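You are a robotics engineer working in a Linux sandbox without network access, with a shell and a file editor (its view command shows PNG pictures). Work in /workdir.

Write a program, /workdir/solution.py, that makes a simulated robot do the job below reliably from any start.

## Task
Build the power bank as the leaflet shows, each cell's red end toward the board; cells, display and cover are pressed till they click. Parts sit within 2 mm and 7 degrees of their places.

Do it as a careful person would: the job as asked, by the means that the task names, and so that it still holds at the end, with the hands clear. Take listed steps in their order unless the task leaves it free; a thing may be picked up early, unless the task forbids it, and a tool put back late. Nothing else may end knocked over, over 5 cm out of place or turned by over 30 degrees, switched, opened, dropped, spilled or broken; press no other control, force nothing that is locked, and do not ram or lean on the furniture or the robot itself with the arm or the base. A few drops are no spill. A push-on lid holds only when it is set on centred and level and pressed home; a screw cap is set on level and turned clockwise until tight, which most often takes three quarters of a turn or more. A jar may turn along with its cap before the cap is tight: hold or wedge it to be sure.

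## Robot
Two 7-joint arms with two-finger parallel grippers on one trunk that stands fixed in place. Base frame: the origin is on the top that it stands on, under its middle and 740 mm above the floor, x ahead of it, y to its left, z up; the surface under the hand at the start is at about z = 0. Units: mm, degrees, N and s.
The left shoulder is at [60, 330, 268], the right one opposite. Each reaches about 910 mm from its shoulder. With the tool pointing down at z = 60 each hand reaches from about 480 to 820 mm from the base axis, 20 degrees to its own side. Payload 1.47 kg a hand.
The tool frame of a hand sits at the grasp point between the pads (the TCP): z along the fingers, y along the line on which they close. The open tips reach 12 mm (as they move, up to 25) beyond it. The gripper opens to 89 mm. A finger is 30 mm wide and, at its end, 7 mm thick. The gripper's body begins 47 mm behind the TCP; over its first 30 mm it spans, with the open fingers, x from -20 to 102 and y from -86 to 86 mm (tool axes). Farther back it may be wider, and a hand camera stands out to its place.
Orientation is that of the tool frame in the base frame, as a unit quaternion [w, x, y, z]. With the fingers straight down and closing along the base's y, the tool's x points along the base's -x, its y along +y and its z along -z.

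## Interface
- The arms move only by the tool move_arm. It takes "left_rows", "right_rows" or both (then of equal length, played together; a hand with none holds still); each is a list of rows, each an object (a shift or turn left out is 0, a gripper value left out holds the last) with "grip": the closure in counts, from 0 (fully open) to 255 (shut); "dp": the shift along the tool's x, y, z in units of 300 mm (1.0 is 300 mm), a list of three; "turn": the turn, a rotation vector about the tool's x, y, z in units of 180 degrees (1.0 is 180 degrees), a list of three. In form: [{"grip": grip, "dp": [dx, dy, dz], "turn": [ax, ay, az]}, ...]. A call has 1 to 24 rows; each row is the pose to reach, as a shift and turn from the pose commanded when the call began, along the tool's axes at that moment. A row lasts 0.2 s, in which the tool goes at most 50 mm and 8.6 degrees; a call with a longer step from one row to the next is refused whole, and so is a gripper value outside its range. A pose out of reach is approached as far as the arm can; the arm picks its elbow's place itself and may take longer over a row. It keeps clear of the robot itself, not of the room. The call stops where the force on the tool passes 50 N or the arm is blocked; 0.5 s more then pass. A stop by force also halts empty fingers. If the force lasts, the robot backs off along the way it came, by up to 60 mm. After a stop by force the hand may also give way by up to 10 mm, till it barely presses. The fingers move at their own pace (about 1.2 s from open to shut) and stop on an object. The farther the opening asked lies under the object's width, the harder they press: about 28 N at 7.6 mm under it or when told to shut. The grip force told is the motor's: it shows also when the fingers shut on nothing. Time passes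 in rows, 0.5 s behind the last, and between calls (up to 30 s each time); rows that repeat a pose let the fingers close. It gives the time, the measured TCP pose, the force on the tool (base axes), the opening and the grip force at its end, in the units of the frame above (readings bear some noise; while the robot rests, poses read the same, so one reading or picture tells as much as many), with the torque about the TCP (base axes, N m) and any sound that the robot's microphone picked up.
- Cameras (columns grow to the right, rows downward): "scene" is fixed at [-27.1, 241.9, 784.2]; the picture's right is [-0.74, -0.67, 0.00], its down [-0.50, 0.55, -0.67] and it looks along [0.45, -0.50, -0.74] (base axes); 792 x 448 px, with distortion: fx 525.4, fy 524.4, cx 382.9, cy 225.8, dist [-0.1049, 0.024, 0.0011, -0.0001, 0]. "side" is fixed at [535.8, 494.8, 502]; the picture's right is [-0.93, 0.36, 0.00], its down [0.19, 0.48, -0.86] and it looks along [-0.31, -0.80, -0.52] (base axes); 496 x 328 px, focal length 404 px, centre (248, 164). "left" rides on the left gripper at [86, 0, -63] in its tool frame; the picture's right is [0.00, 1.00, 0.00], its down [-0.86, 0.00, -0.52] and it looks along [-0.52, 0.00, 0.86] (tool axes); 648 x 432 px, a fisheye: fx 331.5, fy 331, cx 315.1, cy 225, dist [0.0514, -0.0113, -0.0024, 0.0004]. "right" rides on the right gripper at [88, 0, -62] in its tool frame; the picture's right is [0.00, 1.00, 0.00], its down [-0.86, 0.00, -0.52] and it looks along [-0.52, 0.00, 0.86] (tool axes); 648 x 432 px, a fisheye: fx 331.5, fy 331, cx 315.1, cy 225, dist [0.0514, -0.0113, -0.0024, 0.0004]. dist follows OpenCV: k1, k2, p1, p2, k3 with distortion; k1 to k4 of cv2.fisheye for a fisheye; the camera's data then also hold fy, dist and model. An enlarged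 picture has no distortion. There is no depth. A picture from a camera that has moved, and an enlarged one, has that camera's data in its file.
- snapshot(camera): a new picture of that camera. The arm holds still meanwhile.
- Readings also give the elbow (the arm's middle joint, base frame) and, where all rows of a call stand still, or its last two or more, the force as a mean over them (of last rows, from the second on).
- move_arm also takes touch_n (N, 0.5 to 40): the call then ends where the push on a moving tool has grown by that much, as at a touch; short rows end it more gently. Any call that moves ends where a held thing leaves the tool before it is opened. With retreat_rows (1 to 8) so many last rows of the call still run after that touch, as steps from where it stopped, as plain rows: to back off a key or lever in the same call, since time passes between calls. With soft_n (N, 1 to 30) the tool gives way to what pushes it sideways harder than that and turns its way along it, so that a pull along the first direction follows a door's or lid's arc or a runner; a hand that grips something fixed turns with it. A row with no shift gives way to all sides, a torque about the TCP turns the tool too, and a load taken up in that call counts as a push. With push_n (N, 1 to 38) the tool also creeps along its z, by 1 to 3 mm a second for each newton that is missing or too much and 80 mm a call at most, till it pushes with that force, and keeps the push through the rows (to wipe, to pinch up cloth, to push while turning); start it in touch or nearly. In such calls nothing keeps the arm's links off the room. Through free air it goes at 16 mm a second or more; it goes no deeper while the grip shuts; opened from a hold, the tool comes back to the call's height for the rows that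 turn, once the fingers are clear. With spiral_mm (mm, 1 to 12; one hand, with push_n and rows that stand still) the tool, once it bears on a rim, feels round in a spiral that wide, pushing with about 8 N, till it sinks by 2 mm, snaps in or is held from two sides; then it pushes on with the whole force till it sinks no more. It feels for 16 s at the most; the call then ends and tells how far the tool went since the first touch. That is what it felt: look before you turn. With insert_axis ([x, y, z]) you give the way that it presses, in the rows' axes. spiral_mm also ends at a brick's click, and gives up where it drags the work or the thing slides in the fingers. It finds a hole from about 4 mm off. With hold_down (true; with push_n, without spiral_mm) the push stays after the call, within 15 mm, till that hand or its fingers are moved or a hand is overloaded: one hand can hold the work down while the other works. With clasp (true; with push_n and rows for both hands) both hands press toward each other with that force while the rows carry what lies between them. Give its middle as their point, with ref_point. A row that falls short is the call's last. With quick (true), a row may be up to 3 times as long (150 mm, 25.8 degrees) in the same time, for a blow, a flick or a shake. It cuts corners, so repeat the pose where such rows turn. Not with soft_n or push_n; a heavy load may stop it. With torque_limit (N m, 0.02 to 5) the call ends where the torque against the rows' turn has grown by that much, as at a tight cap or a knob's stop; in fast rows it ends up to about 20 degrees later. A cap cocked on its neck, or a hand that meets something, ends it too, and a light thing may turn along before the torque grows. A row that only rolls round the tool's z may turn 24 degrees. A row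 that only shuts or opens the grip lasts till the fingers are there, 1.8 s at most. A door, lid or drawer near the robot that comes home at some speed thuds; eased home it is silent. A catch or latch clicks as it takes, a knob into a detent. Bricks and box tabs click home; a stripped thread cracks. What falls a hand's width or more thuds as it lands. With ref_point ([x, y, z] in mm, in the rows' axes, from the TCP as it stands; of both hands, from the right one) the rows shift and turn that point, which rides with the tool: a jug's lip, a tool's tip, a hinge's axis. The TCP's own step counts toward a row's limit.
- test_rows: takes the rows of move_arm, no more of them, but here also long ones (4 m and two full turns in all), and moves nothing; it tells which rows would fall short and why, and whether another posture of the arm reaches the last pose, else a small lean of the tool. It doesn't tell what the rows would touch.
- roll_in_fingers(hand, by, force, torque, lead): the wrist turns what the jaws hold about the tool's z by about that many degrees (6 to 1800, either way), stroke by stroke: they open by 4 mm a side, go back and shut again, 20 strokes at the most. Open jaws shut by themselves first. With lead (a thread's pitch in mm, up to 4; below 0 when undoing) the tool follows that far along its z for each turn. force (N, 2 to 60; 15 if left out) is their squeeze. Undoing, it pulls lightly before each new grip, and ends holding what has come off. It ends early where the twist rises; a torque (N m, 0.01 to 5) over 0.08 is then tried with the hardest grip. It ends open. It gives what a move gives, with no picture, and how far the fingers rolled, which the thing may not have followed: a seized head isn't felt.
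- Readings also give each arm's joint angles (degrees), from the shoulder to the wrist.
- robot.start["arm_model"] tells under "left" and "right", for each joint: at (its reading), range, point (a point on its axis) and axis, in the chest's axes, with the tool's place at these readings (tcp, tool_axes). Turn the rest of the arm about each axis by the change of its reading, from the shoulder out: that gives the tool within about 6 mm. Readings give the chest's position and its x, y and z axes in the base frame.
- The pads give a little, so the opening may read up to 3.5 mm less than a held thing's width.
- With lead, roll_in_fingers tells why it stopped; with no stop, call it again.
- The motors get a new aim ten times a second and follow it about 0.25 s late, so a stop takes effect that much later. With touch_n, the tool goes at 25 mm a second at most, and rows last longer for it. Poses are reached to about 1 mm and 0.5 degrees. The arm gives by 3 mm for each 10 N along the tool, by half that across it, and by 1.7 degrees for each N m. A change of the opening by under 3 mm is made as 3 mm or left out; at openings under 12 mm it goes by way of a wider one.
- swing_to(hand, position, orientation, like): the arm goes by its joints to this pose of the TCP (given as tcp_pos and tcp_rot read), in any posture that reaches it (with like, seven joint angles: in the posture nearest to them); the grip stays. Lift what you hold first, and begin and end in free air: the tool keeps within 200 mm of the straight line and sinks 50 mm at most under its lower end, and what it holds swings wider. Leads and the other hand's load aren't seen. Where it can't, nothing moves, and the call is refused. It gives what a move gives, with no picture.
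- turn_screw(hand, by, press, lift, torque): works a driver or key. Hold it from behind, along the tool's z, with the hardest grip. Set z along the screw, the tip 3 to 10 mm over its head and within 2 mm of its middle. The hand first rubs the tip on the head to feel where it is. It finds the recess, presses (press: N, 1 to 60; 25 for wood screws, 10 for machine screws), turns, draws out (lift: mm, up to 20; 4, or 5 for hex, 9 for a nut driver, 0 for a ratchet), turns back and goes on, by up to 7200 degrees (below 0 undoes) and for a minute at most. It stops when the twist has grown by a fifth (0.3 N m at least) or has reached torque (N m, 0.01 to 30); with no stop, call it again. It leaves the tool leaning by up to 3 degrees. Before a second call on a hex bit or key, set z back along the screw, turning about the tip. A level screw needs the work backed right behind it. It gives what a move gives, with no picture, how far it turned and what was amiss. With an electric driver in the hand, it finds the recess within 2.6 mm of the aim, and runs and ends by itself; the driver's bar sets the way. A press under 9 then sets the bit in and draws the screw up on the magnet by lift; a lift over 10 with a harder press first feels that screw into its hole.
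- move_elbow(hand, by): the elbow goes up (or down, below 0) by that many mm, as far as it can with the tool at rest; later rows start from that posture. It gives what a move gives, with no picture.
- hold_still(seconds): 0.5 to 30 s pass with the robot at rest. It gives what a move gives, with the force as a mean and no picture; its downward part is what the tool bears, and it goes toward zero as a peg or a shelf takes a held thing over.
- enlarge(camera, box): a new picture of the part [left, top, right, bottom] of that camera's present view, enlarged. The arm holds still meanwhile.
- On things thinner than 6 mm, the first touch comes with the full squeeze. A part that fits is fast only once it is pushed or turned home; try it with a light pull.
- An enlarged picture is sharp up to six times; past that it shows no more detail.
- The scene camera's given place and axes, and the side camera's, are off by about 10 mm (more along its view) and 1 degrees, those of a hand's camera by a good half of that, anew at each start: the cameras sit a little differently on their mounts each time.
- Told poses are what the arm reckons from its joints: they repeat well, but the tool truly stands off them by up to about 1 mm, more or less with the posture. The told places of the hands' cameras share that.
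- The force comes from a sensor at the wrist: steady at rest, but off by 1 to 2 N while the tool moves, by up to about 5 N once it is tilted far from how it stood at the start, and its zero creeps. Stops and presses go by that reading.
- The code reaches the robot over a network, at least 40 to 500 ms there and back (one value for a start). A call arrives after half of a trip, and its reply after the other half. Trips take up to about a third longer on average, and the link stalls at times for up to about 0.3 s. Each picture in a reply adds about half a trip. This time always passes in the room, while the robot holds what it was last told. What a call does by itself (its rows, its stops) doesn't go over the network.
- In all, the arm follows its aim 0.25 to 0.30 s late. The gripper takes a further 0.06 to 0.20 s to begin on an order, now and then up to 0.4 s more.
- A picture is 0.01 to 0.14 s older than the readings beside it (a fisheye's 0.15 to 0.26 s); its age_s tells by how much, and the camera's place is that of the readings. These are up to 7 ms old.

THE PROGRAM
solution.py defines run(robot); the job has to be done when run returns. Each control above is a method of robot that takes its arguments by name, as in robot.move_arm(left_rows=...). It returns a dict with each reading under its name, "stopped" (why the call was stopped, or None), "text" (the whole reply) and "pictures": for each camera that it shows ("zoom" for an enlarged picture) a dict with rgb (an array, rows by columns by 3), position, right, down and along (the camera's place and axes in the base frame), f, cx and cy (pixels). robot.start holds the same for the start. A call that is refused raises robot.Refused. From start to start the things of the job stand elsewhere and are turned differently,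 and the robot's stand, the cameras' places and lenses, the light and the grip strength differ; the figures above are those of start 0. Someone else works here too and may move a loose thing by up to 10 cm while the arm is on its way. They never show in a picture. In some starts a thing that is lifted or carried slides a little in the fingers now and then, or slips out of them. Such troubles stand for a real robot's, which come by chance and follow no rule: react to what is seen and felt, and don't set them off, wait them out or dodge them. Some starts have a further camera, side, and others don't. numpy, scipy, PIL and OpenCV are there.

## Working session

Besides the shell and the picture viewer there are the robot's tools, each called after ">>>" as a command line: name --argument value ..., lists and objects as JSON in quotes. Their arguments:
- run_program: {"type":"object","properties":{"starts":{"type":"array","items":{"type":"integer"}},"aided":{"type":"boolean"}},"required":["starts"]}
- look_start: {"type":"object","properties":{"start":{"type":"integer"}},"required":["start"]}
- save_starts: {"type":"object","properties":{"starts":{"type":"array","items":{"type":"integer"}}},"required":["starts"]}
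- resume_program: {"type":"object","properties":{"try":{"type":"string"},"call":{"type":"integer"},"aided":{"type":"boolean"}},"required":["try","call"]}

Start 0 reads:
clock: 0.0
left_tcp_pos: [388.5, -42.8, 291.2]
left_tcp_rot: [-0.001, 0.0, 1.0, 0.0]
left_wrist_force: [0.0, 0.0, 0.0]
left_torque: [0.0, 0.0, 0.0]
left_width: 88.8
left_finger_force: 0.1
left_joint angles: [43.9, 3.6, 4.9, 102.3, -0.3, 74.2, -131.1]
left_elbow: [107.9, 277.9, 557.2]
right_tcp_pos: [298.7, -353.5, 244.9]
right_tcp_rot: [0.0, 0.001, 1.0, 0.0]
right_wrist_force: [0.0, 0.0, 0.0]
right_torque: [0.0, 0.0, 0.0]
right_width: 88.8
right_finger_force: 0.1
right_joint angles: [-59.0, -64.6, 36.4, 150.6, 32.4, 89.0, 137.9]
right_elbow: [-40.0, -103.2, 432.0]
chest position: [0.0, 0.2, 267.9]
chest axes: [[1.0, -0.0004, 0.0], [0.0004, 1.0, 0.0], [0.0, 0.0, 1.0]]
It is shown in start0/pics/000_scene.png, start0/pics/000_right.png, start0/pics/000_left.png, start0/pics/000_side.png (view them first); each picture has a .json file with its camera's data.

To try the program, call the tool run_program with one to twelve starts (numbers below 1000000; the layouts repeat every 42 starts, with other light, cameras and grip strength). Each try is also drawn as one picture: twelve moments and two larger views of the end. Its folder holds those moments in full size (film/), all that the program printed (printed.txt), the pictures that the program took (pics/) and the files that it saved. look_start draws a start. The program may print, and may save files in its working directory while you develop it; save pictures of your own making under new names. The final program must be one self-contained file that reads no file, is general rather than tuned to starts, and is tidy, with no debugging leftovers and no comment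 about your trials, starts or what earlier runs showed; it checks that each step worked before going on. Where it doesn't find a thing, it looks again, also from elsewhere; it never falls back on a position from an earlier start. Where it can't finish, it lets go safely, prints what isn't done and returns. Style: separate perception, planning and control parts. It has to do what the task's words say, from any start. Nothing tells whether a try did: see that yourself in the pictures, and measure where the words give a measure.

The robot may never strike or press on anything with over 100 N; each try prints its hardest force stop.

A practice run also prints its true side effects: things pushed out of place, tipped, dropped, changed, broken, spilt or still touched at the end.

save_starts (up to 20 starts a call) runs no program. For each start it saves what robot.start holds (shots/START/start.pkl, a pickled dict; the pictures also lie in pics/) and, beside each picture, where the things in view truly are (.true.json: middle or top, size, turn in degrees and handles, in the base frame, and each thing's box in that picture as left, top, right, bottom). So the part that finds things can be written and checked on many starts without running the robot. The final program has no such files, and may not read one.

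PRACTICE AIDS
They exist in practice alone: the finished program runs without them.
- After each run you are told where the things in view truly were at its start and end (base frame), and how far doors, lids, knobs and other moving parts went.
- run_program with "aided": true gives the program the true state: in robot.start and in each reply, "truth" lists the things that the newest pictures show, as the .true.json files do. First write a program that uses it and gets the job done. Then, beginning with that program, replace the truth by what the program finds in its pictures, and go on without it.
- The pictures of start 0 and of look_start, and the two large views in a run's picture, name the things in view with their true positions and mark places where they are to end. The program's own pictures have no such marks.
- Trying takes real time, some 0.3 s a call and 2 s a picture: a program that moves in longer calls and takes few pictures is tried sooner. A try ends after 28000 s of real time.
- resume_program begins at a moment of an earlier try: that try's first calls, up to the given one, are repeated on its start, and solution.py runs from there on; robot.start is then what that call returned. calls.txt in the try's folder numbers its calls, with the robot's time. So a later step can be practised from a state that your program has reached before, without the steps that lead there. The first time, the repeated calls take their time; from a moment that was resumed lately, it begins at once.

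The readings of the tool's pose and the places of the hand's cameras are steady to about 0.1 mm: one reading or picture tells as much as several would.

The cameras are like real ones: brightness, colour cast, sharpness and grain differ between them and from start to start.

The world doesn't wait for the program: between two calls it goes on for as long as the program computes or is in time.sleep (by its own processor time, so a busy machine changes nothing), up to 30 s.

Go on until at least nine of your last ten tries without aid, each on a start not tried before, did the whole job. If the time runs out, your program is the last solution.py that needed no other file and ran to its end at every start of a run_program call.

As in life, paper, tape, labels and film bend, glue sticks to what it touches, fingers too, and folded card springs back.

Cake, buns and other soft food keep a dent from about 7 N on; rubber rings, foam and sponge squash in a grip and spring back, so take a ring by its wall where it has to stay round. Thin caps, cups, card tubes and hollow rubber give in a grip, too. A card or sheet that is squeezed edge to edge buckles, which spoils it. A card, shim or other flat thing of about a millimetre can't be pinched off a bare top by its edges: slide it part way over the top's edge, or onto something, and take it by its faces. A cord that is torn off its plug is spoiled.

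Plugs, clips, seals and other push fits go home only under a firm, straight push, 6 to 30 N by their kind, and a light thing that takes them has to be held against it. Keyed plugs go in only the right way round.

```bash
cd /workdir; ls -laR . | head -60; cat start0/pics/*.json; nproc; free -g; python3 -c "import cv2, scipy, numpy; print(cv2.__version__, scipy.__version__, numpy.__version__)"
```

```text
.:
total 16
drwxr-xr-x  4 agent agent 4096 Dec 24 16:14 .
drwxr-xr-x 22 root  root  4096 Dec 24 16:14 ..
drwxr-xr-x  2 agent agent 4096 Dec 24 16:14 pics
drwxr-xr-x  3 agent agent 4096 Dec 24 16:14 start0

./pics:
total 8
drwxr-xr-x 2 agent agent 4096 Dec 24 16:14 .
drwxr-xr-x 4 agent agent 4096 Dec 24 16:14 ..

./start0:
total 12
drwxr-xr-x 3 agent agent 4096 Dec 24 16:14 .
drwxr-xr-x 4 agent agent 4096 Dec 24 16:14 ..
drwxr-xr-x 2 agent agent 4096 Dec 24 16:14 pics

./start0/pics:
total 1540
drwxr-xr-x 2 agent agent   4096 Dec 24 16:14 .
drwxr-xr-x 3 agent agent   4096 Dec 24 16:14 ..
-rw-r--r-- 1 agent agent    269 Jan  1  1970 000_left.json
-rw-r--r-- 1 agent agent 422885 Jan  1  1970 000_left.png
-rw-r--r-- 1 agent agent    270 Jan  1  1970 000_right.json
-rw-r--r-- 1 agent agent 421900 Jan  1  1970 000_right.png
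-rw-r--r-- 1 agent agent    273 Jan  1  1970 000_scene.json
-rw-r--r-- 1 agent agent 475312 Jan  1  1970 000_scene.png
-rw-r--r-- 1 agent agent    194 Jan  1  1970 000_side.json
-rw-r--r-- 1 agent agent 219971 Jan  1  1970 000_side.png
{"position": [303.1, -42.1, 354.3], "right": [-0.0009, 1.0, 0.0002], "down": [0.8566, 0.0008, 0.5159], "along": [0.5159, 0.0006, -0.8566], "f": 331.5, "cx": 315.1, "cy": 225.0, "fy": 331.0, "dist": [0.0514, -0.0113, -0.0024, 0.0004], "model": "fisheye", "age_s": 0.186}{"position": [211.4, -353.8, 306.9], "right": [0.0013, 1.0, -0.0007], "down": [0.856, -0.0008, 0.5171], "along": [0.5171, -0.0013, -0.856], "f": 331.5, "cx": 315.1, "cy": 225.0, "fy": 331.0, "dist": [0.0514, -0.0113, -0.0024, 0.0004], "model": "fisheye", "age_s": 0.188}{"position": [-27.1, 241.9, 784.2], "right": [-0.7436, -0.6686, 0.0], "down": [-0.497, 0.5528, -0.6689], "along": [0.4472, -0.4975, -0.7433], "f": 525.4, "cx": 382.9, "cy": 225.8, "fy": 524.4, "dist": [-0.1049, 0.024, 0.0011, -0.0001, 0], "model": "radial", "age_s": 0.095}{"position": [535.8, 494.8, 502.0], "right": [-0.9334, 0.3588, 0.0], "down": [0.1856, 0.4829, -0.8558], "along": [-0.307, -0.7988, -0.5173], "f": 404.4, "cx": 248.0, "cy": 164.0, "age_s": 0.097}2
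               total        used        free      shared  buff/cache   available
Mem:               3           0           3           0           0           3
Swap:              0           0           0
4.12.0 1.16.1 2.3.5
```

View /workdir/start0/pics/000_scene.png

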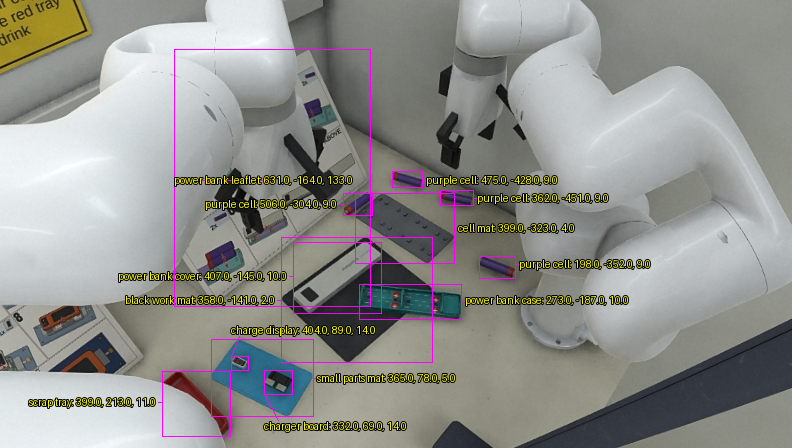

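View /workdir/start0/pics/000_right.png

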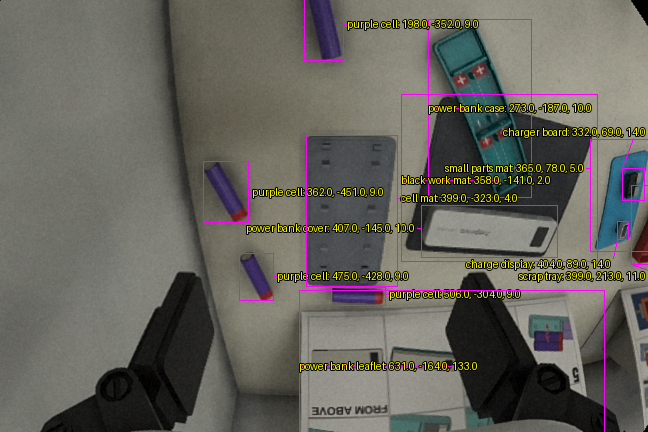

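View /workdir/start0/pics/000_left.png

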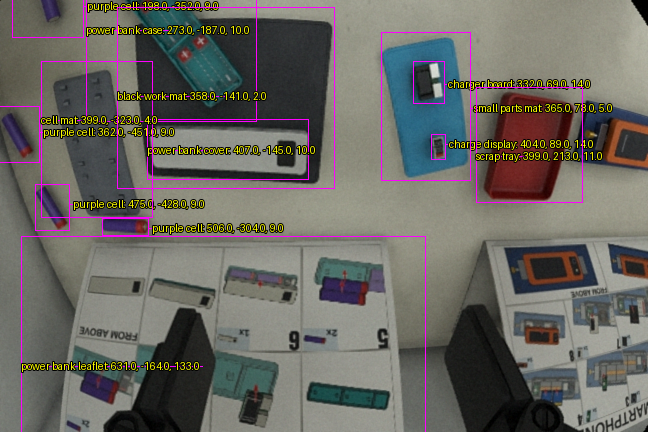

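View /workdir/start0/pics/000_side.png

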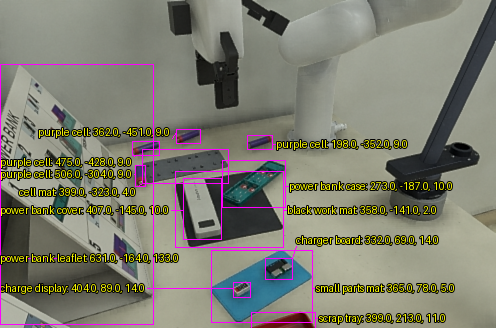

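>>> save_starts --starts '[0,1,2,3,4,5,6,7,8,9,10,11,12,13,14,15,16,17,18,19]'

```text
shots/0: start.pkl, pics/000_scene.true.json, pics/000_right.true.json, pics/000_left.true.json, pics/000_side.true.json
shots/1: start.pkl, pics/000_scene.true.json, pics/000_right.true.json, pics/000_left.true.json, pics/000_side.true.json
shots/2: start.pkl, pics/000_scene.true.json, pics/000_right.true.json, pics/000_left.true.json, pics/000_side.true.json
shots/3: start.pkl, pics/000_scene.true.json, pics/000_right.true.json, pics/000_left.true.json, pics/000_side.true.json
shots/4: start.pkl, pics/000_scene.true.json, pics/000_right.true.json, pics/000_left.true.json, pics/000_side.true.json
shots/5: start.pkl, pics/000_scene.true.json, pics/000_right.true.json, pics/000_left.true.json, pics/000_side.true.json
shots/6: start.pkl, pics/000_scene.true.json, pics/000_right.true.json, pics/000_left.true.json, pics/000_side.true.json
shots/7: start.pkl, pics/000_scene.true.json, pics/000_right.true.json, pics/000_left.true.json, pics/000_side.true.json
shots/8: start.pkl, pics/000_scene.true.json, pics/000_right.true.json, pics/000_left.true.json, pics/000_side.true.json
shots/9: start.pkl, pics/000_scene.true.json, pics/000_right.true.json, pics/000_left.true.json, pics/000_side.true.json
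shots/10: start.pkl, pics/000_scene.true.json, pics/000_right.true.json, pics/000_left.true.json, pics/000_side.true.json
shots/11: start.pkl, pics/000_scene.true.json, pics/000_right.true.json, pics/000_left.true.json, pics/000_side.true.json
shots/12: start.pkl, pics/000_scene.true.json, pics/000_right.true.json, pics/000_left.true.json, pics/000_side.true.json
shots/13: start.pkl, pics/000_scene.true.json, pics/000_right.true.json, pics/000_left.true.json, pics/000_side.true.json
shots/14: start.pkl, pics/000_scene.true.json, pics/000_right.true.json, pics/000_left.true.json, pics/000_side.true.json
shots/15: start.pkl, pics/000_scene.true.json, pics/000_right.true.json, pics/000_left.true.json, pics/000_side.true.json
shots/16: start.pkl, pics/000_scene.true.json, pics/000_right.true.json, pics/000_left.true.json, pics/000_side.true.json
shots/17: start.pkl, pics/000_scene.true.json, pics/000_right.true.json, pics/000_left.true.json, pics/000_side.true.json
shots/18: start.pkl, pics/000_scene.true.json, pics/000_right.true.json, pics/000_left.true.json, pics/000_side.true.json
shots/19: start.pkl, pics/000_scene.true.json, pics/000_right.true.json, pics/000_left.true.json, pics/000_side.true.json
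```

```bash
cd /workdir; ls -R shots | head -40; cat shots/0/pics/*scene.true.json
```

```text
shots:
0
1
10
11
12
13
14
15
16
17
18
19
2
3
4
5
6
7
8
9

shots/0:
pics
start.pkl

shots/0/pics:
000_left.json
000_left.png
000_left.true.json
000_right.json
000_right.png
000_right.true.json
000_scene.json
000_scene.png
000_scene.true.json
000_side.json
000_side.png
000_side.true.json

{"time_s": 0.0, "things": [{"name": "power bank case", "centre": [273.0, -187.0, 10.0], "size": [178.0, 47.0, 13.0], "yaw": 33.0, "tilt": 0, "foot_top_z": [3.0, 16.0], "box": [359, 284, 461, 319]}, {"name": "charger board", "centre": [332.0, 69.0, 14.0], "size": [25.0, 36.0, 7.0], "yaw": -74.0, "tilt": 0, "foot_top_z": [10.0, 17.0], "box": [264, 370, 292, 394]}, {"name": "purple cell", "centre": [475.0, -428.0, 9.0], "size": [65.0, 18.0, 18.0], "yaw": -163.0, "tilt": 0, "foot_top_z": [0.0, 18.0], "box": [392, 171, 422, 187]}, {"name": "purple cell", "centre": [198.0, -352.0, 9.0], "size": [65.0, 18.0, 18.0], "yaw": 13.0, "tilt": 0, "foot_top_z": [0.0, 18.0], "box": [479, 256, 515, 278]}, {"name": "purple cell", "centre": [362.0, -451.0, 9.0], "size": [65.0, 18.0, 18.0], "yaw": -157.0, "tilt": 155, "foot_top_z": [-3.0, 21.0], "box": [440, 190, 473, 205]}, {"name": "purple cell", "centre": [506.0, -304.0, 9.0], "size": [65.0, 18.0, 18.0], "yaw": -94.0, "tilt": 0, "foot_top_z": [0.0, 18.0], "box": [343, 193, 372, 215]}, {"name": "charge display", "centre": [404.0, 89.0, 14.0], "size": [12.0, 24.0, 8.0], "yaw": -74.0, "tilt": 0, "foot_top_z": [10.0, 18.0], "box": [231, 356, 248, 370]}, {"name": "power bank cover", "centre": [407.0, -145.0, 10.0], "size": [178.0, 47.0, 13.0], "yaw": -95.0, "tilt": 0, "foot_top_z": [3.0, 16.0], "box": [293, 242, 381, 313]}, {"name": "cell mat", "centre": [399.0, -323.0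, 4.0], "size": [90.0, 190.0, 8.0], "yaw": -90.0, "tilt": 0, "foot_top_z": [0.0, 8.0], "box": [355, 193, 454, 263]}, {"name": "black work mat", "centre": [358.0, -141.0, 2.0], "size": [210.0, 180.0, 3.0], "yaw": -95.0, "tilt": 0, "foot_top_z": [0.0, 3.0], "box": [281, 237, 432, 362]}, {"name": "small parts mat", "centre": [365.0, 78.0, 5.0], "size": [80.0, 150.0, 10.0], "yaw": -74.0, "tilt": 0, "foot_top_z": [0.0, 10.0], "box": [211, 339, 313, 416]}, {"name": "power bank leaflet", "centre": [631.0, -164.0, 133.0], "size": [420.0, 193.0, 265.0], "yaw": -89.0, "tilt": 0, "foot_top_z": [0.0, 265.0], "box": [174, 49, 370, 306]}, {"name": "scrap tray", "centre": [399.0, 213.0, 11.0], "size": [100.0, 130.0, 22.0], "yaw": -90.0, "tilt": 0, "foot_top_z": [0.0, 22.0], "box": [162, 371, 230, 436]}]}
```

>>> save_starts --starts '[20,21,22,23,24,25,26,27,28,29,30,31]'

```text
shots/20: start.pkl, pics/000_scene.true.json, pics/000_right.true.json, pics/000_left.true.json, pics/000_side.true.json
shots/21: start.pkl, pics/000_scene.true.json, pics/000_right.true.json, pics/000_left.true.json, pics/000_side.true.json
shots/22: start.pkl, pics/000_scene.true.json, pics/000_right.true.json, pics/000_left.true.json, pics/000_side.true.json
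shots/23: start.pkl, pics/000_scene.true.json, pics/000_right.true.json, pics/000_left.true.json, pics/000_side.true.json
shots/24: start.pkl, pics/000_scene.true.json, pics/000_right.true.json, pics/000_left.true.json, pics/000_side.true.json
shots/25: start.pkl, pics/000_scene.true.json, pics/000_right.true.json, pics/000_left.true.json, pics/000_side.true.json
shots/26: start.pkl, pics/000_scene.true.json, pics/000_right.true.json, pics/000_left.true.json, pics/000_side.true.json
shots/27: start.pkl, pics/000_scene.true.json, pics/000_right.true.json, pics/000_left.true.json, pics/000_side.true.json
shots/28: start.pkl, pics/000_scene.true.json, pics/000_right.true.json, pics/000_left.true.json, pics/000_side.true.json
shots/29: start.pkl, pics/000_scene.true.json, pics/000_right.true.json, pics/000_left.true.json, pics/000_side.true.json
shots/30: start.pkl, pics/000_scene.true.json, pics/000_right.true.json, pics/000_left.true.json, pics/000_side.true.json
shots/31: start.pkl, pics/000_scene.true.json, pics/000_right.true.json, pics/000_left.true.json, pics/000_side.true.json
```

```bash
cd /workdir; cat > show.py <<'E'
import json,glob,sys,pickle
for s in range(20):
    th={}
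    L=[]
    for f in glob.glob(f'shots/{s}/pics/*.true.json'):
        for t in json.load(open(f))['things']:
            k=(t['name'],tuple(t['centre']))
            th[k]=t
    print('--',s)
    print('; '.join(f"{k[0].split()[-1] if 'mat' not in k[0] else k[0].split()[0]+'mat'} {[int(x) for x in t['centre']]} {t['yaw']:.0f}" + (f" T{t['tilt']}" if t['tilt'] else '') for k,t in sorted(th.items())))
d=pickle.load(open('shots/0/start.pkl','rb'))
for k,v in d.items():
    if k!='pictures': print(k, str(v)[:1500])
E
python3 show.py
```

```text
-- 0
blackmat [358, -141, 2] -95; cellmat [399, -323, 4] -90; display [404, 89, 14] -74; board [332, 69, 14] -74; case [273, -187, 10] 33; cover [407, -145, 10] -95; leaflet [631, -164, 133] -89; cell [198, -352, 9] 13; cell [362, -451, 9] -157 T155; cell [475, -428, 9] -163; cell [506, -304, 9] -94; tray [399, 213, 11] -90; smallmat [365, 78, 5] -74
-- 1
blackmat [397, -127, 2] -91; cellmat [399, -323, 4] -90; display [362, 50, 14] -114; board [294, 80, 14] -114; case [268, -78, 9] -24 T1; cover [323, -220, 9] 0 T3; leaflet [643, -185, 133] -88; cell [187, -334, 9] -56; cell [313, -168, 12] 180; cell [470, -376, 11] -97 T4; cell [472, -270, 11] 36 T6; tray [399, 213, 11] -90; smallmat [325, 66, 5] -114
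-- 2
blackmat [423, -154, 2] -88; cellmat [421, -345, 4] -87; display [361, 34, 14] -107; board [291, 56, 14] -107; case [321, -113, 9] 161 T2; cover [473, -152, 10] -88; leaflet [653, -140, 133] -90; cell [215, -235, 9] -117; cell [220, -339, 9] 163; cell [386, -414, 11] -98 T3; cell [411, -276, 9] 163 T90; tray [399, 213, 11] -90; smallmat [323, 46, 5] -107
-- 3
blackmat [404, -138, 2] -90; cellmat [399, -323, 4] -90; display [409, 52, 14] -121; board [345, 90, 14] -121; case [362, -138, 10] -90; cover [208, -214, 7] 33; leaflet [615, -127, 133] -90; cell [296, -420, 9] 179; cell [443, -112, 12] 118; cell [454, -369, 12] 113 T48; cell [489, -234, 12] -96; tray [399, 213, 11] -90; smallmat [375, 72, 5] -121
-- 4
blackmat [355, -129, 2] -94; cellmat [349, -323, 4] -90; display [423, 48, 14] -87; board [349, 44, 14] -87; case [313, -127, 10] -94; cover [405, -132, 10] -94; leaflet [595, -139, 133] -93; cell [191, -84, 9] 13; cell [203, -156, 9] 85; cell [323, -261, 9] 172; cell [457, -117, 9] -101; tray [349, 213, 11] -90; smallmat [383, 46, 5] -87
-- 5
blackmat [417, -133, 2] -88; cellmat [433, -334, 4] -99; display [460, 69, 14] -99; board [387, 81, 14] -99; leaflet [633, 398, 133] -90; cover [369, 398, 29] -90; case [436, -197, 10] -19; cover [229, -149, 7] -96; leaflet [652, -143, 133] -90; cell [149, -394, 9] -45; cell [236, -289, 9] -68; cell [437, -393, 11] 52 T4; cell [470, -44, 12] 156; tray [399, 213, 11] -90; smallmat [420, 76, 5] -99
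-- 6
blackmat [413, -152, 2] -90; cellmat [399, -323, 4] -90; display [369, 77, 14] -98; board [296, 87, 14] -98; leaflet [633, 398, 133] -90; case [268, -147, 8] 1 T1; cover [408, -132, 10] -81; leaflet [631, -62, 133] -86; cell [234, -251, 9] -149; cell [238, -54, 9] -177; cell [382, -443, 9] 32; cell [552, -369, 9] -24; tray [399, 213, 11] -90; smallmat [330, 82, 5] -98
-- 7
blackmat [367, -149, 2] -89; cellmat [349, -323, 4] -90; display [316, 40, 14] -116; board [249, 72, 14] -116; leaflet [583, 398, 133] -90; case [325, -150, 10] -89; cover [417, -148, 10] -89; leaflet [578, -109, 133] -90; cell [109, -225, 9] 32; cell [197, -90, 9] 156; cell [233, -421, 9] -168; cell [430, -270, 12] -50; tray [349, 213, 11] -90; smallmat [280, 58, 5] -116
-- 8
blackmat [404, -138, 2] -90; cellmat [399, -323, 4] -90; display [481, 71, 14] -87; board [407, 67, 14] -87; case [277, -181, 8] 62 T2; cover [411, -44, 9] 3 T4; leaflet [647, -174, 133] -92; cell [237, -342, 9] -102; cell [377, -416, 9] -160; cell [413, -155, 12] 60; cell [531, -222, 9] 93 T164; tray [399, 213, 11] -90; smallmat [441, 69, 5] -87
-- 9
blackmat [304, -138, 2] -90; cellmat [299, -323, 4] -90; display [359, 43, 14] -84; board [285, 35, 14] -84; case [262, -138, 10] -90; cover [377, -137, 10] 104; leaflet [542, -93, 133] -90; cell [71, -202, 9] -46; cell [159, -157, 9] 130; cell [165, -72, 9] 159; cell [265, -421, 9] -166; tray [299, 213, 11] -90; smallmat [319, 39, 5] -84
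-- 10
blackmat [402, -136, 2] -90; cellmat [395, -313, 4] -92; display [338, 46, 14] -81; board [265, 35, 14] -81; case [259, -81, 8] 165 T1; cover [285, -293, 9] 173 T2; leaflet [627, -157, 133] -86; cell [242, -213, 9] 140; cell [270, -429, 9] -43; cell [364, -422, 9] 150; cell [394, -63, 12] 79; tray [399, 213, 11] -90; smallmat [299, 40, 5] -81
-- 11
blackmat [415, -139, 2] -96; cellmat [399, -323, 4] -90; display [408, 96, 14] -88; board [334, 93, 14] -88; case [350, -191, 10] 92; cover [457, -135, 10] 71; leaflet [647, -58, 133] -91; cell [186, -176, 9] -155; cell [195, -64, 9] -134; cell [251, -169, 9] 104; cell [307, -420, 9] 55; tray [399, 213, 11] -90; smallmat [368, 94, 5] -88
-- 12
blackmat [422, -138, 2] -92; cellmat [399, -323, 4] -90; display [329, 51, 14] -107; board [258, 72, 14] -107; case [380, -136, 10] -92; cover [493, -146, 10] 101; leaflet [656, -128, 133] -90; cell [249, -189, 9] -166; cell [253, -322, 9] 60; cell [335, -452, 9] -161; cell [478, -419, 9] -141; tray [399, 213, 11] -90; smallmat [290, 63, 5] -107
-- 13
blackmat [408, -130, 2] -89; cellmat [399, -323, 4] -90; display [470, 73, 14] -77; board [398, 56, 14] -77; leaflet [633, 398, 133] -90; case [366, -131, 10] -89; cover [458, -129, 10] -89; leaflet [645, -175, 133] -93; cell [238, -115, 9] 133; cell [293, -198, 11] -163 T3; cell [402, -452, 9] 23; cell [535, -292, 9] -92 T139; tray [399, 213, 11] -90; smallmat [431, 64, 5] -77
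-- 14
blackmat [401, -125, 2] -93; cellmat [390, -316, 4] -96; display [472, 73, 14] -103; board [400, 90, 14] -103; case [220, -90, 7] 67; cover [482, -128, 10] -94; leaflet [636, -176, 133] -92; cell [184, -316, 9] 147; cell [306, -317, 12] 0; cell [308, -421, 9] 18; cell [392, -336, 12] -95 T68; tray [399, 213, 11] -90; smallmat [433, 82, 5] -103
-- 15
blackmat [404, -138, 2] -90; cellmat [399, -323, 4] -90; display [471, 47, 14] -100; board [399, 60, 14] -100; cover [369, 398, 29] -90; case [362, -138, 10] -90; cover [289, -108, 8] -97 T4; leaflet [652, -169, 133] -90; cell [214, -235, 9] -178; cell [393, -440, 9] -123; cell [475, -74, 12] -119; cell [486, -281, 12] -173; tray [399, 213, 11] -90; smallmat [432, 54, 5] -100
-- 16
blackmat [266, -134, 2] -91; cellmat [259, -319, 4] -91; display [337, 76, 14] -93; board [263, 80, 14] -93; case [155, -72, 9] -15 T2; cover [346, -146, 10] 87; leaflet [517, -179, 133] -96; cell [116, -207, 9] 78 T45; cell [249, -357, 12] -179; cell [264, -452, 9] 157; cell [278, -259, 12] 107; tray [299, 213, 11] -90; smallmat [297, 78, 5] -93
-- 17
blackmat [354, -138, 2] -90; cellmat [349, -323, 4] -90; display [368, 61, 14] -70; board [298, 36, 14] -70; leaflet [583, 398, 133] -90; case [325, -134, 10] 81; cover [421, -252, 10] -76; leaflet [601, -142, 133] -91; cell [183, -200, 9] 104; cell [197, -276, 9] -168; cell [437, -56, 12] 22; cell [557, -402, 9] 80; tray [349, 213, 11] -90; smallmat [330, 48, 5] -70
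-- 18
blackmat [404, -138, 2] -90; cellmat [363, -335, 4] -93; display [444, 40, 14] -104; board [372, 58, 14] -104; cover [369, 398, 29] -90; case [362, -138, 10] -90; cover [434, -186, 10] -91; leaflet [648, -172, 133] -88; cell [249, -82, 9] -15; cell [311, -447, 9] 172; cell [420, -336, 12] 5 T45; cell [510, -76, 9] 95; tray [399, 213, 11] -90; smallmat [405, 50, 5] -104
-- 19
blackmat [311, -125, 2] -88; cellmat [399, -323, 4] -90; display [433, 70, 14] -92; board [359, 72, 14] -92; case [269, -127, 10] -88; cover [389, -114, 10] 92; leaflet [647, -137, 133] -92; cell [200, -282, 9] -106; cell [224, -159, 12] 91; cell [247, -387, 9] -41; cell [513, -358, 9] 96; tray [399, 213, 11] -90; smallmat [393, 71, 5] -92
stopped None
text clock: 0.0
left_tcp_pos: [388.5, -42.8, 291.2]
left_tcp_rot: [-0.001, 0.0, 1.0, 0.0]
left_wrist_force: [0.0, 0.0, 0.0]
left_torque: [0.0, 0.0, 0.0]
left_width: 88.8
left_finger_force: 0.1
left_joint angles: [43.9, 3.6, 4.9, 102.3, -0.3, 74.2, -131.1]
left_elbow: [107.9, 277.9, 557.2]
right_tcp_pos: [298.7, -353.5, 244.9]
right_tcp_rot: [0.0, 0.001, 1.0, 0.0]
right_wrist_force: [0.0, 0.0, 0.0]
right_torque: [0.0, 0.0, 0.0]
right_width: 88.8
right_finger_force: 0.1
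right_joint angles: [-59.0, -64.6, 36.4, 150.6, 32.4, 89.0, 137.9]
right_elbow: [-40.0, -103.2, 432.0]
chest position: [0.0, 0.2, 267.9]
chest axes: [[1.0, -0.0004, 0.0], [0.0004, 1.0, 0.0], [0.0, 0.0, 1.0]]
clock 0.0
left_tcp_pos [388.5, -42.8, 291.2]
left_tcp_rot [-0.001, 0.0, 1.0, 0.0]
left_wrist_force [0.0, 0.0, 0.0]
left_torque [0.0, 0.0, 0.0]
left_width 88.8
left_finger_force 0.1
left_joint angles [43.9, 3.6, 4.9, 102.3, -0.3, 74.2, -131.1]
left_elbow [107.9, 277.9, 557.2]
right_tcp_pos [298.7, -353.5, 244.9]
right_tcp_rot [0.0, 0.001, 1.0, 0.0]
right_wrist_force [0.0, 0.0, 0.0]
right_torque [0.0, 0.0, 0.0]
right_width 88.8
right_finger_force 0.1
right_joint angles [-59.0, -64.6, 36.4, 150.6, 32.4, 89.0, 137.9]
right_elbow [-40.0, -103.2, 432.0]
chest position [0.0, 0.2, 267.9]
chest axes [[1.0, -0.0004, 0.0], [0.0004, 1.0, 0.0], [0.0, 0.0, 1.0]]
arm_model {'left': {'at': [43.86, 3.56, 4.86, 102.31, -0.27, 74.24, -131.14], 'range': [[-175.0, 175.0], [-116.0, 118.0], [-175.0, 175.0], [-3.0, 181.0], [-175.0, 175.0], [-95.0, 178.0], [-175.0, 175.0]], 'point': [[60.0, 330.0, 0.0], [60.0, 330.0, 0.0], [73.1, 317.4, 292.5], [107.7, 278.0, 289.2], [339.0, 14.4, 270.2], [339.0, 14.4, 270.2], [388.9, -42.6, 173.0]], 'axis': [[0.0, 0.0, -1.0], [0.6929, 0.721, 0.0], [-0.0448, 0.0431, -0.9981], [0.7514, 0.6598, -0.0053], [-0.6336, 0.7238, 0.2733], [0.7523, 0.6589, -0.0008], [0.0018, -0.0009, 1.0]], 'slides': [False, False, False, False, False, False, False], 'tcp': [388.6, -42.5, 23.2], 'tool_axes': [[-1.0, -0.0012, 0.0018], [-0.0012, 1.0, 0.0009], [-0.0018, 0.0009, -1.0]]}, 'right': {'at': [-59.02, -64.59, 36.35, 150.62, 32.36, 89.04, 137.94], 'range': [[-175.0, 175.0], [-116.0, 118.0], [-175.0, 175.0], [-3.0, 181.0], [-175.0, 175.0], [-95.0, 178.0], [-175.0, 175.0]], 'point':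 [[60.0, -330.0, 0.0], [60.0, -330.0, 0.0], [-76.2, -103.1, 125.8], [-40.2, -102.6, 164.0], [242.5, -302.3, 223.6], [242.5, -302.3, 223.6], [298.8, -353.2, 126.6]], 'axis': [[0.0, 0.0, 1.0], [0.8574, 0.5147, 0.0], [-0.4649, 0.7744, 0.4291], [0.5596, 0.6326, -0.5354], [0.7417, -0.6705, -0.017], [0.6706, 0.7418, -0.0002], [-0.0003, -0.0001, -1.0]], 'slides': [False, False, False, False, False, False, False], 'tcp': [298.8, -353.2, -23.2], 'tool_axes': [[-1.0, 0.0009, 0.0003], [0.0009, 1.0, -0.0001], [-0.0003, -0.0001, -1.0]]}}
```

```bash
cd /workdir; mkdir -p tmp; cat > mont.py <<'E'
import sys,cv2,numpy as np
def mont(files,out,cols=2,scale=1.0):
    ims=[cv2.imread(f) if isinstance(f,str) else f for f in files]
    ims=[cv2.resize(i,None,fx=scale,fy=scale,interpolation=cv2.INTER_AREA if scale<1 else cv2.INTER_CUBIC) for i in ims]
    h=max(i.shape[0] for i in ims); w=max(i.shape[1] for i in ims)
    rows=(len(ims)+cols-1)//cols
    M=np.zeros((rows*h,cols*w,3),np.uint8)
    for k,i in enumerate(ims):
        r,c=divmod(k,cols); M[r*h:r*h+i.shape[0],c*w:c*w+i.shape[1]]=i
    cv2.imwrite(out,M)
if __name__=='__main__':
    mont(sys.argv[4:],sys.argv[1],int(sys.argv[2]),float(sys.argv[3]))
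E
python3 mont.py tmp/a.png 2 1 shots/{1,3,5,10,14,15}/pics/000_scene.png
cat > solution.py <<'E'
import numpy as np
def run(robot):
    print(dir(robot))
    r=robot.enlarge(camera='left', box=[40,230,420,432])
    print(r['text']); print({k:(v.shape if k=='rgb' else v) for k,v in r['pictures']['zoom'].items()})
    robot.enlarge(camera='left', box=[380,40,480,180])
    robot.enlarge(camera='right', box=[400,10,560,200])
    robot.enlarge(camera='scene', box=[170,40,380,310])
    r=robot.snapshot(camera='left'); print(r['text'])
    r=robot.move_arm(left_rows=[{'dp':[0.1,0,0]}]); print(r['text']); print(r['pictures'].keys())
    r=robot.test_rows(left_rows=[{'dp':[0.1,0,0]},{'dp':[-3,0,0]}]); print(r)
E
```

```text
(no output)
```

View /workdir/tmp/a.png

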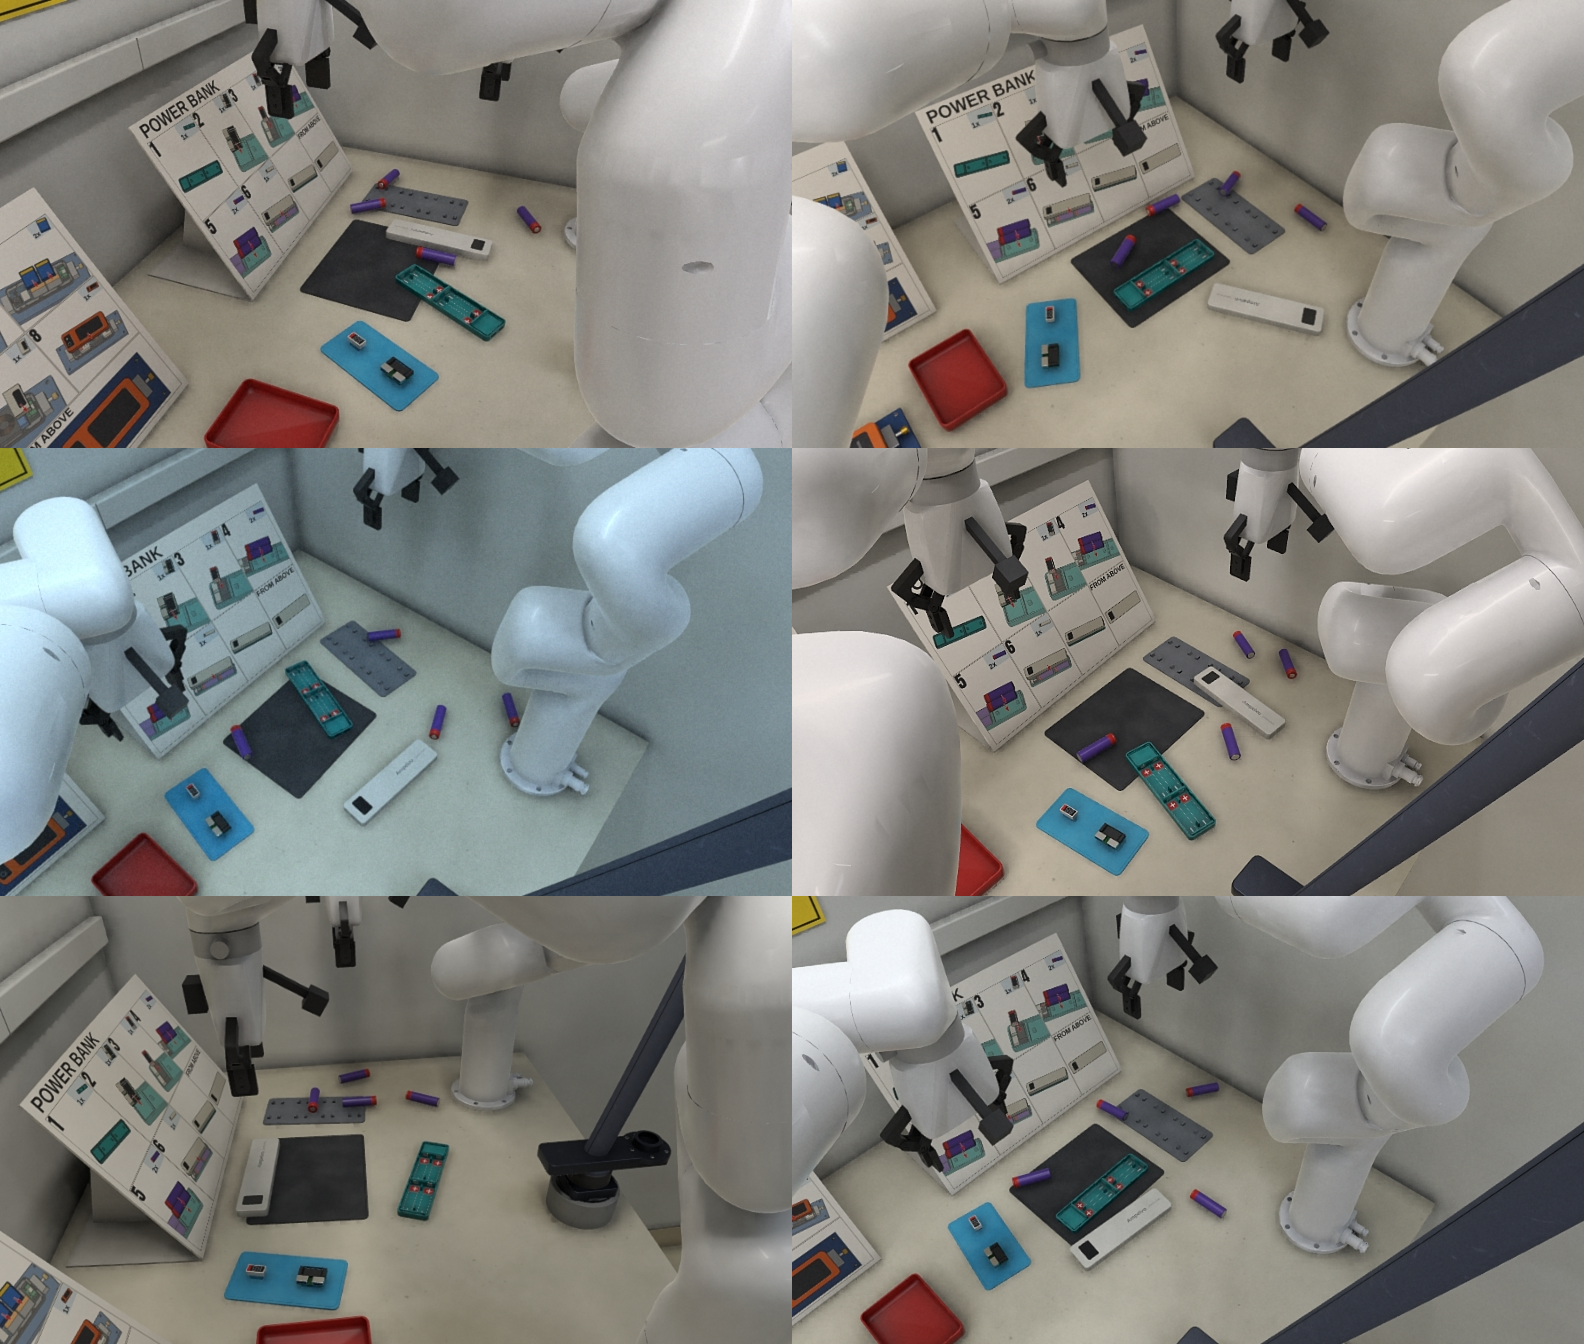

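>>> run_program --starts '[0]' --aided true

```text
start 0: the program ran to its end; ended at 2 s after 7 calls; force stops 0; side effects: none; picture: runs/003_start0/film.png
truly, at the start (base frame, mm): power bank case middle [273.0, -187.0, 10.0], turned 33.0 degrees; charger board middle [332.0, 69.0, 14.0], turned -74.0 degrees; purple cell middle [475.0, -428.0, 9.0], turned -163.0 degrees; purple cell middle [198.0, -352.0, 9.0], turned 13.0 degrees; purple cell middle [362.0, -451.0, 9.0], turned -157.0 degrees; purple cell middle [506.0, -304.0, 9.0], turned -94.0 degrees; charge display middle [404.0, 89.0, 14.0], turned -74.0 degrees; power bank cover middle [407.0, -145.0, 10.0], turned -95.0 degrees; cell mat middle [399.0, -323.0, 4.0], turned -90.0 degrees; black work mat middle [358.0, -141.0, 2.0], turned -95.0 degrees; small parts mat middle [365.0, 78.0, 5.0], turned -74.0 degrees; power bank leaflet middle [631.0, -164.0, 133.0], turned -89.0 degrees; scrap tray middle [399.0, 213.0, 11.0], turned -90.0 degrees
truly, at the end (base frame, mm): power bank case middle [273.0, -187.0, 10.0], turned 33.0 degrees; charger board middle [332.0, 69.0, 14.0], turned -74.0 degrees; purple cell middle [475.0, -428.0, 9.0], turned -163.0 degrees; purple cell middle [198.0, -352.0, 9.0], turned 13.0 degrees; purple cell middle [362.0, -451.0, 9.0], turned -157.0 degrees; purple cell middle [506.0, -304.0, 9.0], turned -94.0 degrees; charge display middle [404.0, 89.0, 14.0], turned -74.0 degrees; power bank cover middle [407.0, -145.0, 10.0], turned -95.0 degrees; cell mat middle [399.0, -323.0, 4.0], turned -90.0 degrees; black work mat middle [358.0, -141.0, 2.0], turned -95.0 degrees; small parts mat middle [365.0, 78.0, 5.0], turned -74.0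 degrees; power bank leaflet middle [631.0, -164.0, 133.0], turned -89.0 degrees; scrap tray middle [399.0, 213.0, 11.0], turned -90.0 degrees
0.0]
right_width: 88.8
right_finger_force: 0.0
right_joint angles: [-59.0, -64.6, 36.3, 150.6, 32.3, 89.0, 137.9]
right_elbow: [-40.0, -103.2, 432.0]
left joints allow a turn about the tool's z of: [40.0, -300.0]
chest position: [0.0, 0.2, 267.9]
chest axes: [[1.0, 0.0, 0.0], [0.0, 1.0, 0.0], [0.0, 0.0, 1.0]]
dict_keys([])
{'stopped': None, 'text': 'left hand would fall short: row 2 (row 2: the arm is stretched; short by 646.0 mm and 0.0 degrees; no clear posture reaches the last pose from here)', 'left hand would fall short': 'row 2 (row 2: the arm is stretched; short by 646.0 mm and 0.0 degrees; no clear posture reaches the last pose from here)', 'truth': [{'name': 'power bank case', 'centre': [273.0, -187.0, 10.0], 'size': [178.0, 47.0, 13.0], 'yaw': 33.0, 'tilt': 0, 'foot_top_z': [3.0, 16.0]}, {'name': 'charger board', 'centre': [332.0, 69.0, 14.0], 'size': [25.0, 36.0, 7.0], 'yaw': -74.0, 'tilt': 0, 'foot_top_z': [10.0, 17.0]}, {'name': 'purple cell', 'centre': [475.0, -428.0, 9.0], 'size': [65.0, 18.0, 18.0], 'yaw': -163.0, 'tilt': 0, 'foot_top_z': [0.0, 18.0]}, {'name': 'purple cell', 'centre': [198.0, -352.0, 9.0], 'size': [65.0, 18.0, 18.0], 'yaw': 13.0, 'tilt': 0, 'foot_top_z': [0.0, 18.0]}, {'name': 'purple cell', 'centre': [362.0, -451.0, 9.0], 'size': [65.0, 18.0, 18.0], 'yaw': -157.0, 'tilt': 155, 'foot_top_z': [-3.0, 21.0]}, {'name': 'purple cell', 'centre': [506.0, -304.0, 9.0], 'size': [65.0, 18.0, 18.0], 'yaw': -94.0, 'tilt': 0, 'foot_top_z': [0.0, 18.0]}, {'name': 'charge display', 'centre': [404.0, 89.0, 14.0], 'size': [12.0, 24.0, 8.0], 'yaw': -74.0, 'tilt': 0, 'foot_top_z': [10.0, 18.0]}, {'name': 'power bank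 cover', 'centre': [407.0, -145.0, 10.0], 'size': [178.0, 47.0, 13.0], 'yaw': -95.0, 'tilt': 0, 'foot_top_z': [3.0, 16.0]}, {'name': 'cell mat', 'centre': [399.0, -323.0, 4.0], 'size': [90.0, 190.0, 8.0], 'yaw': -90.0, 'tilt': 0, 'foot_top_z': [0.0, 8.0]}, {'name': 'black work mat', 'centre': [358.0, -141.0, 2.0], 'size': [210.0, 180.0, 3.0], 'yaw': -95.0, 'tilt': 0, 'foot_top_z': [0.0, 3.0]}, {'name': 'small parts mat', 'centre': [365.0, 78.0, 5.0], 'size': [80.0, 150.0, 10.0], 'yaw': -74.0, 'tilt': 0, 'foot_top_z': [0.0, 10.0]}, {'name': 'power bank leaflet', 'centre': [631.0, -164.0, 133.0], 'size': [420.0, 193.0, 265.0], 'yaw': -89.0, 'tilt': 0, 'foot_top_z': [0.0, 265.0]}, {'name': 'scrap tray', 'centre': [399.0, 213.0, 11.0], 'size': [100.0, 130.0, 22.0], 'yaw': -90.0, 'tilt': 0, 'foot_top_z': [0.0, 22.0]}], 'pictures': {}}
```

```bash
cd /workdir; ls -R runs/003_start0; cat runs/003_start0/printed.txt | cut -c1-1500 | head -70; cat runs/003_start0/calls.txt
```

```text
runs/003_start0:
calls.txt
film
film.png
pics
printed.txt
solution.py

runs/003_start0/film:
00_0s.png
01_0s.png
02_0s.png
03_0s.png
04_0s.png
05_0s.png
06_2s.png
07_2s.png
08_2s.png
09_2s.png
10_2s.png
11_2s.png

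runs/003_start0/pics:
000_left.json
000_left.png
000_right.json
000_right.png
000_scene.json
000_scene.png
000_side.json
000_side.png
001_zoom.json
001_zoom.png
002_zoom.json
002_zoom.png
003_zoom.json
003_zoom.png
004_zoom.json
004_zoom.png
005_left.json
005_left.png
['Refused', '__class__', '__delattr__', '__dict__', '__dir__', '__doc__', '__eq__', '__firstlineno__', '__format__', '__ge__', '__getattr__', '__getattribute__', '__getstate__', '__gt__', '__hash__', '__init__', '__init_subclass__', '__le__', '__lt__', '__module__', '__ne__', '__new__', '__reduce__', '__reduce_ex__', '__repr__', '__setattr__', '__sizeof__', '__static_attributes__', '__str__', '__subclasshook__', '__weakref__', '_answer', '_n', 'start']
1.21 times; it has an f, cx and cy of its own
{'position': array([303.1, -42. , 354.2]), 'right': array([-1.2e-03,  1.0e+00,  2.0e-04]), 'down': array([0.8567, 0.001 , 0.5158]), 'along': array([ 5.158e-01,  7.000e-04, -8.567e-01]), 'f': 401.1, 'cx': 499.6, 'cy': 132.5, 'age_s': 0.195, 'rgb': (648, 648, 3)}
taken
clock: 1.7
left_tcp_pos: [358.2, -42.0, 291.5]
left_tcp_rot: [0.0, -0.001, 1.0, 0.0]
left_wrist_force: [0.2, -0.3, -0.1]
left_torque: [0.06, 0.03, 0.01]
left_width: 88.8
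left_finger_force: 0.1
left_joint angles: [45.0, -0.4, 6.3, 106.9, 0.0, 73.5, -128.6]
left_elbow: [90.9, 290.0, 561.0]
right_tcp_pos: [298.8, -353.5, 244.9]
right_tcp_rot: [0.0, 0.001, 1.0, 0.0]
right_wrist_force: [0.0, -0.1, 0.0]
right_torque: [0.0, -0.01, 0.0]
right_width: 88.8
right_finger_force: 0.0
right_joint angles: [-59.0, -64.6, 36.3, 150.6, 32.3, 89.0, 137.9]
right_elbow: [-40.0, -103.2, 432.0]
left joints allow a turn about the tool's z of: [40.0, -300.0]
chest position: [0.0, 0.2, 267.9]
chest axes: [[1.0, 0.0, 0.0], [0.0, 1.0, 0.0], [0.0, 0.0, 1.0]]
dict_keys([])
{'stopped': None, 'text': 'left hand would fall short: row 2 (row 2: the arm is stretched; short by 646.0 mm and 0.0 degrees; no clear posture reaches the last pose from here)', 'left hand would fall short': 'row 2 (row 2: the arm is stretched; short by 646.0 mm and 0.0 degrees; no clear posture reaches the last pose from here)', 'truth': [{'name': 'power bank case', 'centre': [273.0, -187.0, 10.0], 'size': [178.0, 47.0, 13.0], 'yaw': 33.0, 'tilt': 0, 'foot_top_z': [3.0, 16.0]}, {'name': 'charger board', 'centre': [332.0, 69.0, 14.0], 'size': [25.0, 36.0, 7.0], 'yaw': -74.0, 'tilt': 0, 'foot_top_z': [10.0, 17.0]}, {'name': 'purple cell', 'centre': [475.0, -428.0, 9.0], 'size': [65.0, 18.0, 18.0], 'yaw': -163.0, 'tilt': 0, 'foot_top_z': [0.0, 18.0]}, {'name': 'purple cell', 'centre': [198.0, -352.0, 9.0], 'size': [65.0, 18.0, 18.0], 'yaw': 13.0, 'tilt': 0, 'foot_top_z': [0.0, 18.0]}, {'name': 'purple cell', 'centre': [362.0, -451.0, 9.0], 'size': [65.0, 18.0, 18.0], 'yaw': -157.0, 'tilt': 155, 'foot_top_z': [-3.0, 21.0]}, {'name': 'purple cell', 'centre': [506.0, -304.0, 9.0], 'size': [65.0, 18.0, 18.0], 'yaw': -94.0, 'tilt': 0, 'foot_top_z': [0.0, 18.0]}, {'name': 'charge display', 'centre': [404.0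, 89.0, 14.0], 'size': [12.0, 24.0, 8.0], 'yaw': -74.0, 'tilt': 0, 'foot_top_z': [10.0, 18.0]}, {'name': 'power bank cover', 'centre': [407.0, -145.0, 10.0], 'size': [178.0, 47.0, 13.0], 'yaw': -95.0, 'tilt': 0, 'foot_top_z': [3.0, 16.0]}, {'name': 'cell mat', 'centre': [399.0, -323
1 0.1 s enlarge
2 0.3 s enlarge
3 0.5 s enlarge
4 0.7 s enlarge
5 0.8 s snapshot
6 1.7 s move_arm
7 1.9 s test_rows
```

```bash
cd /workdir; python3 mont.py tmp/a.png 2 1 runs/003_start0/pics/00[1-4]_zoom.png; cat runs/003_start0/pics/00[1-4]_zoom.json
```

```text
{"position": [303.1, -42.0, 354.2], "right": [-0.0012, 1.0, 0.0002], "down": [0.8567, 0.001, 0.5158], "along": [0.5158, 0.0007, -0.8567], "f": 401.1, "cx": 499.6, "cy": 132.5, "age_s": 0.195}{"position": [303.1, -42.0, 354.2], "right": [-0.0013, 1.0, 0.0003], "down": [0.8568, 0.001, 0.5157], "along": [0.5157, 0.0009, -0.8568], "f": 1219.9, "cx": -160.9, "cy": 816.2, "age_s": 0.188}{"position": [211.5, -353.7, 306.9], "right": [0.0008, 1.0, -0.0005], "down": [0.8561, -0.0004, 0.5168], "along": [0.5168, -0.0008, -0.8561], "f": 766.2, "cx": -178.4, "cy": 707.0, "age_s": 0.214}{"position": [-27.1, 241.9, 784.2], "right": [-0.7436, -0.6686, 0.0], "down": [-0.497, 0.5528, -0.6689], "along": [0.4472, -0.4975, -0.7433], "f": 844.5, "cx": 574.7, "cy": 309.0, "age_s": 0.087}
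```

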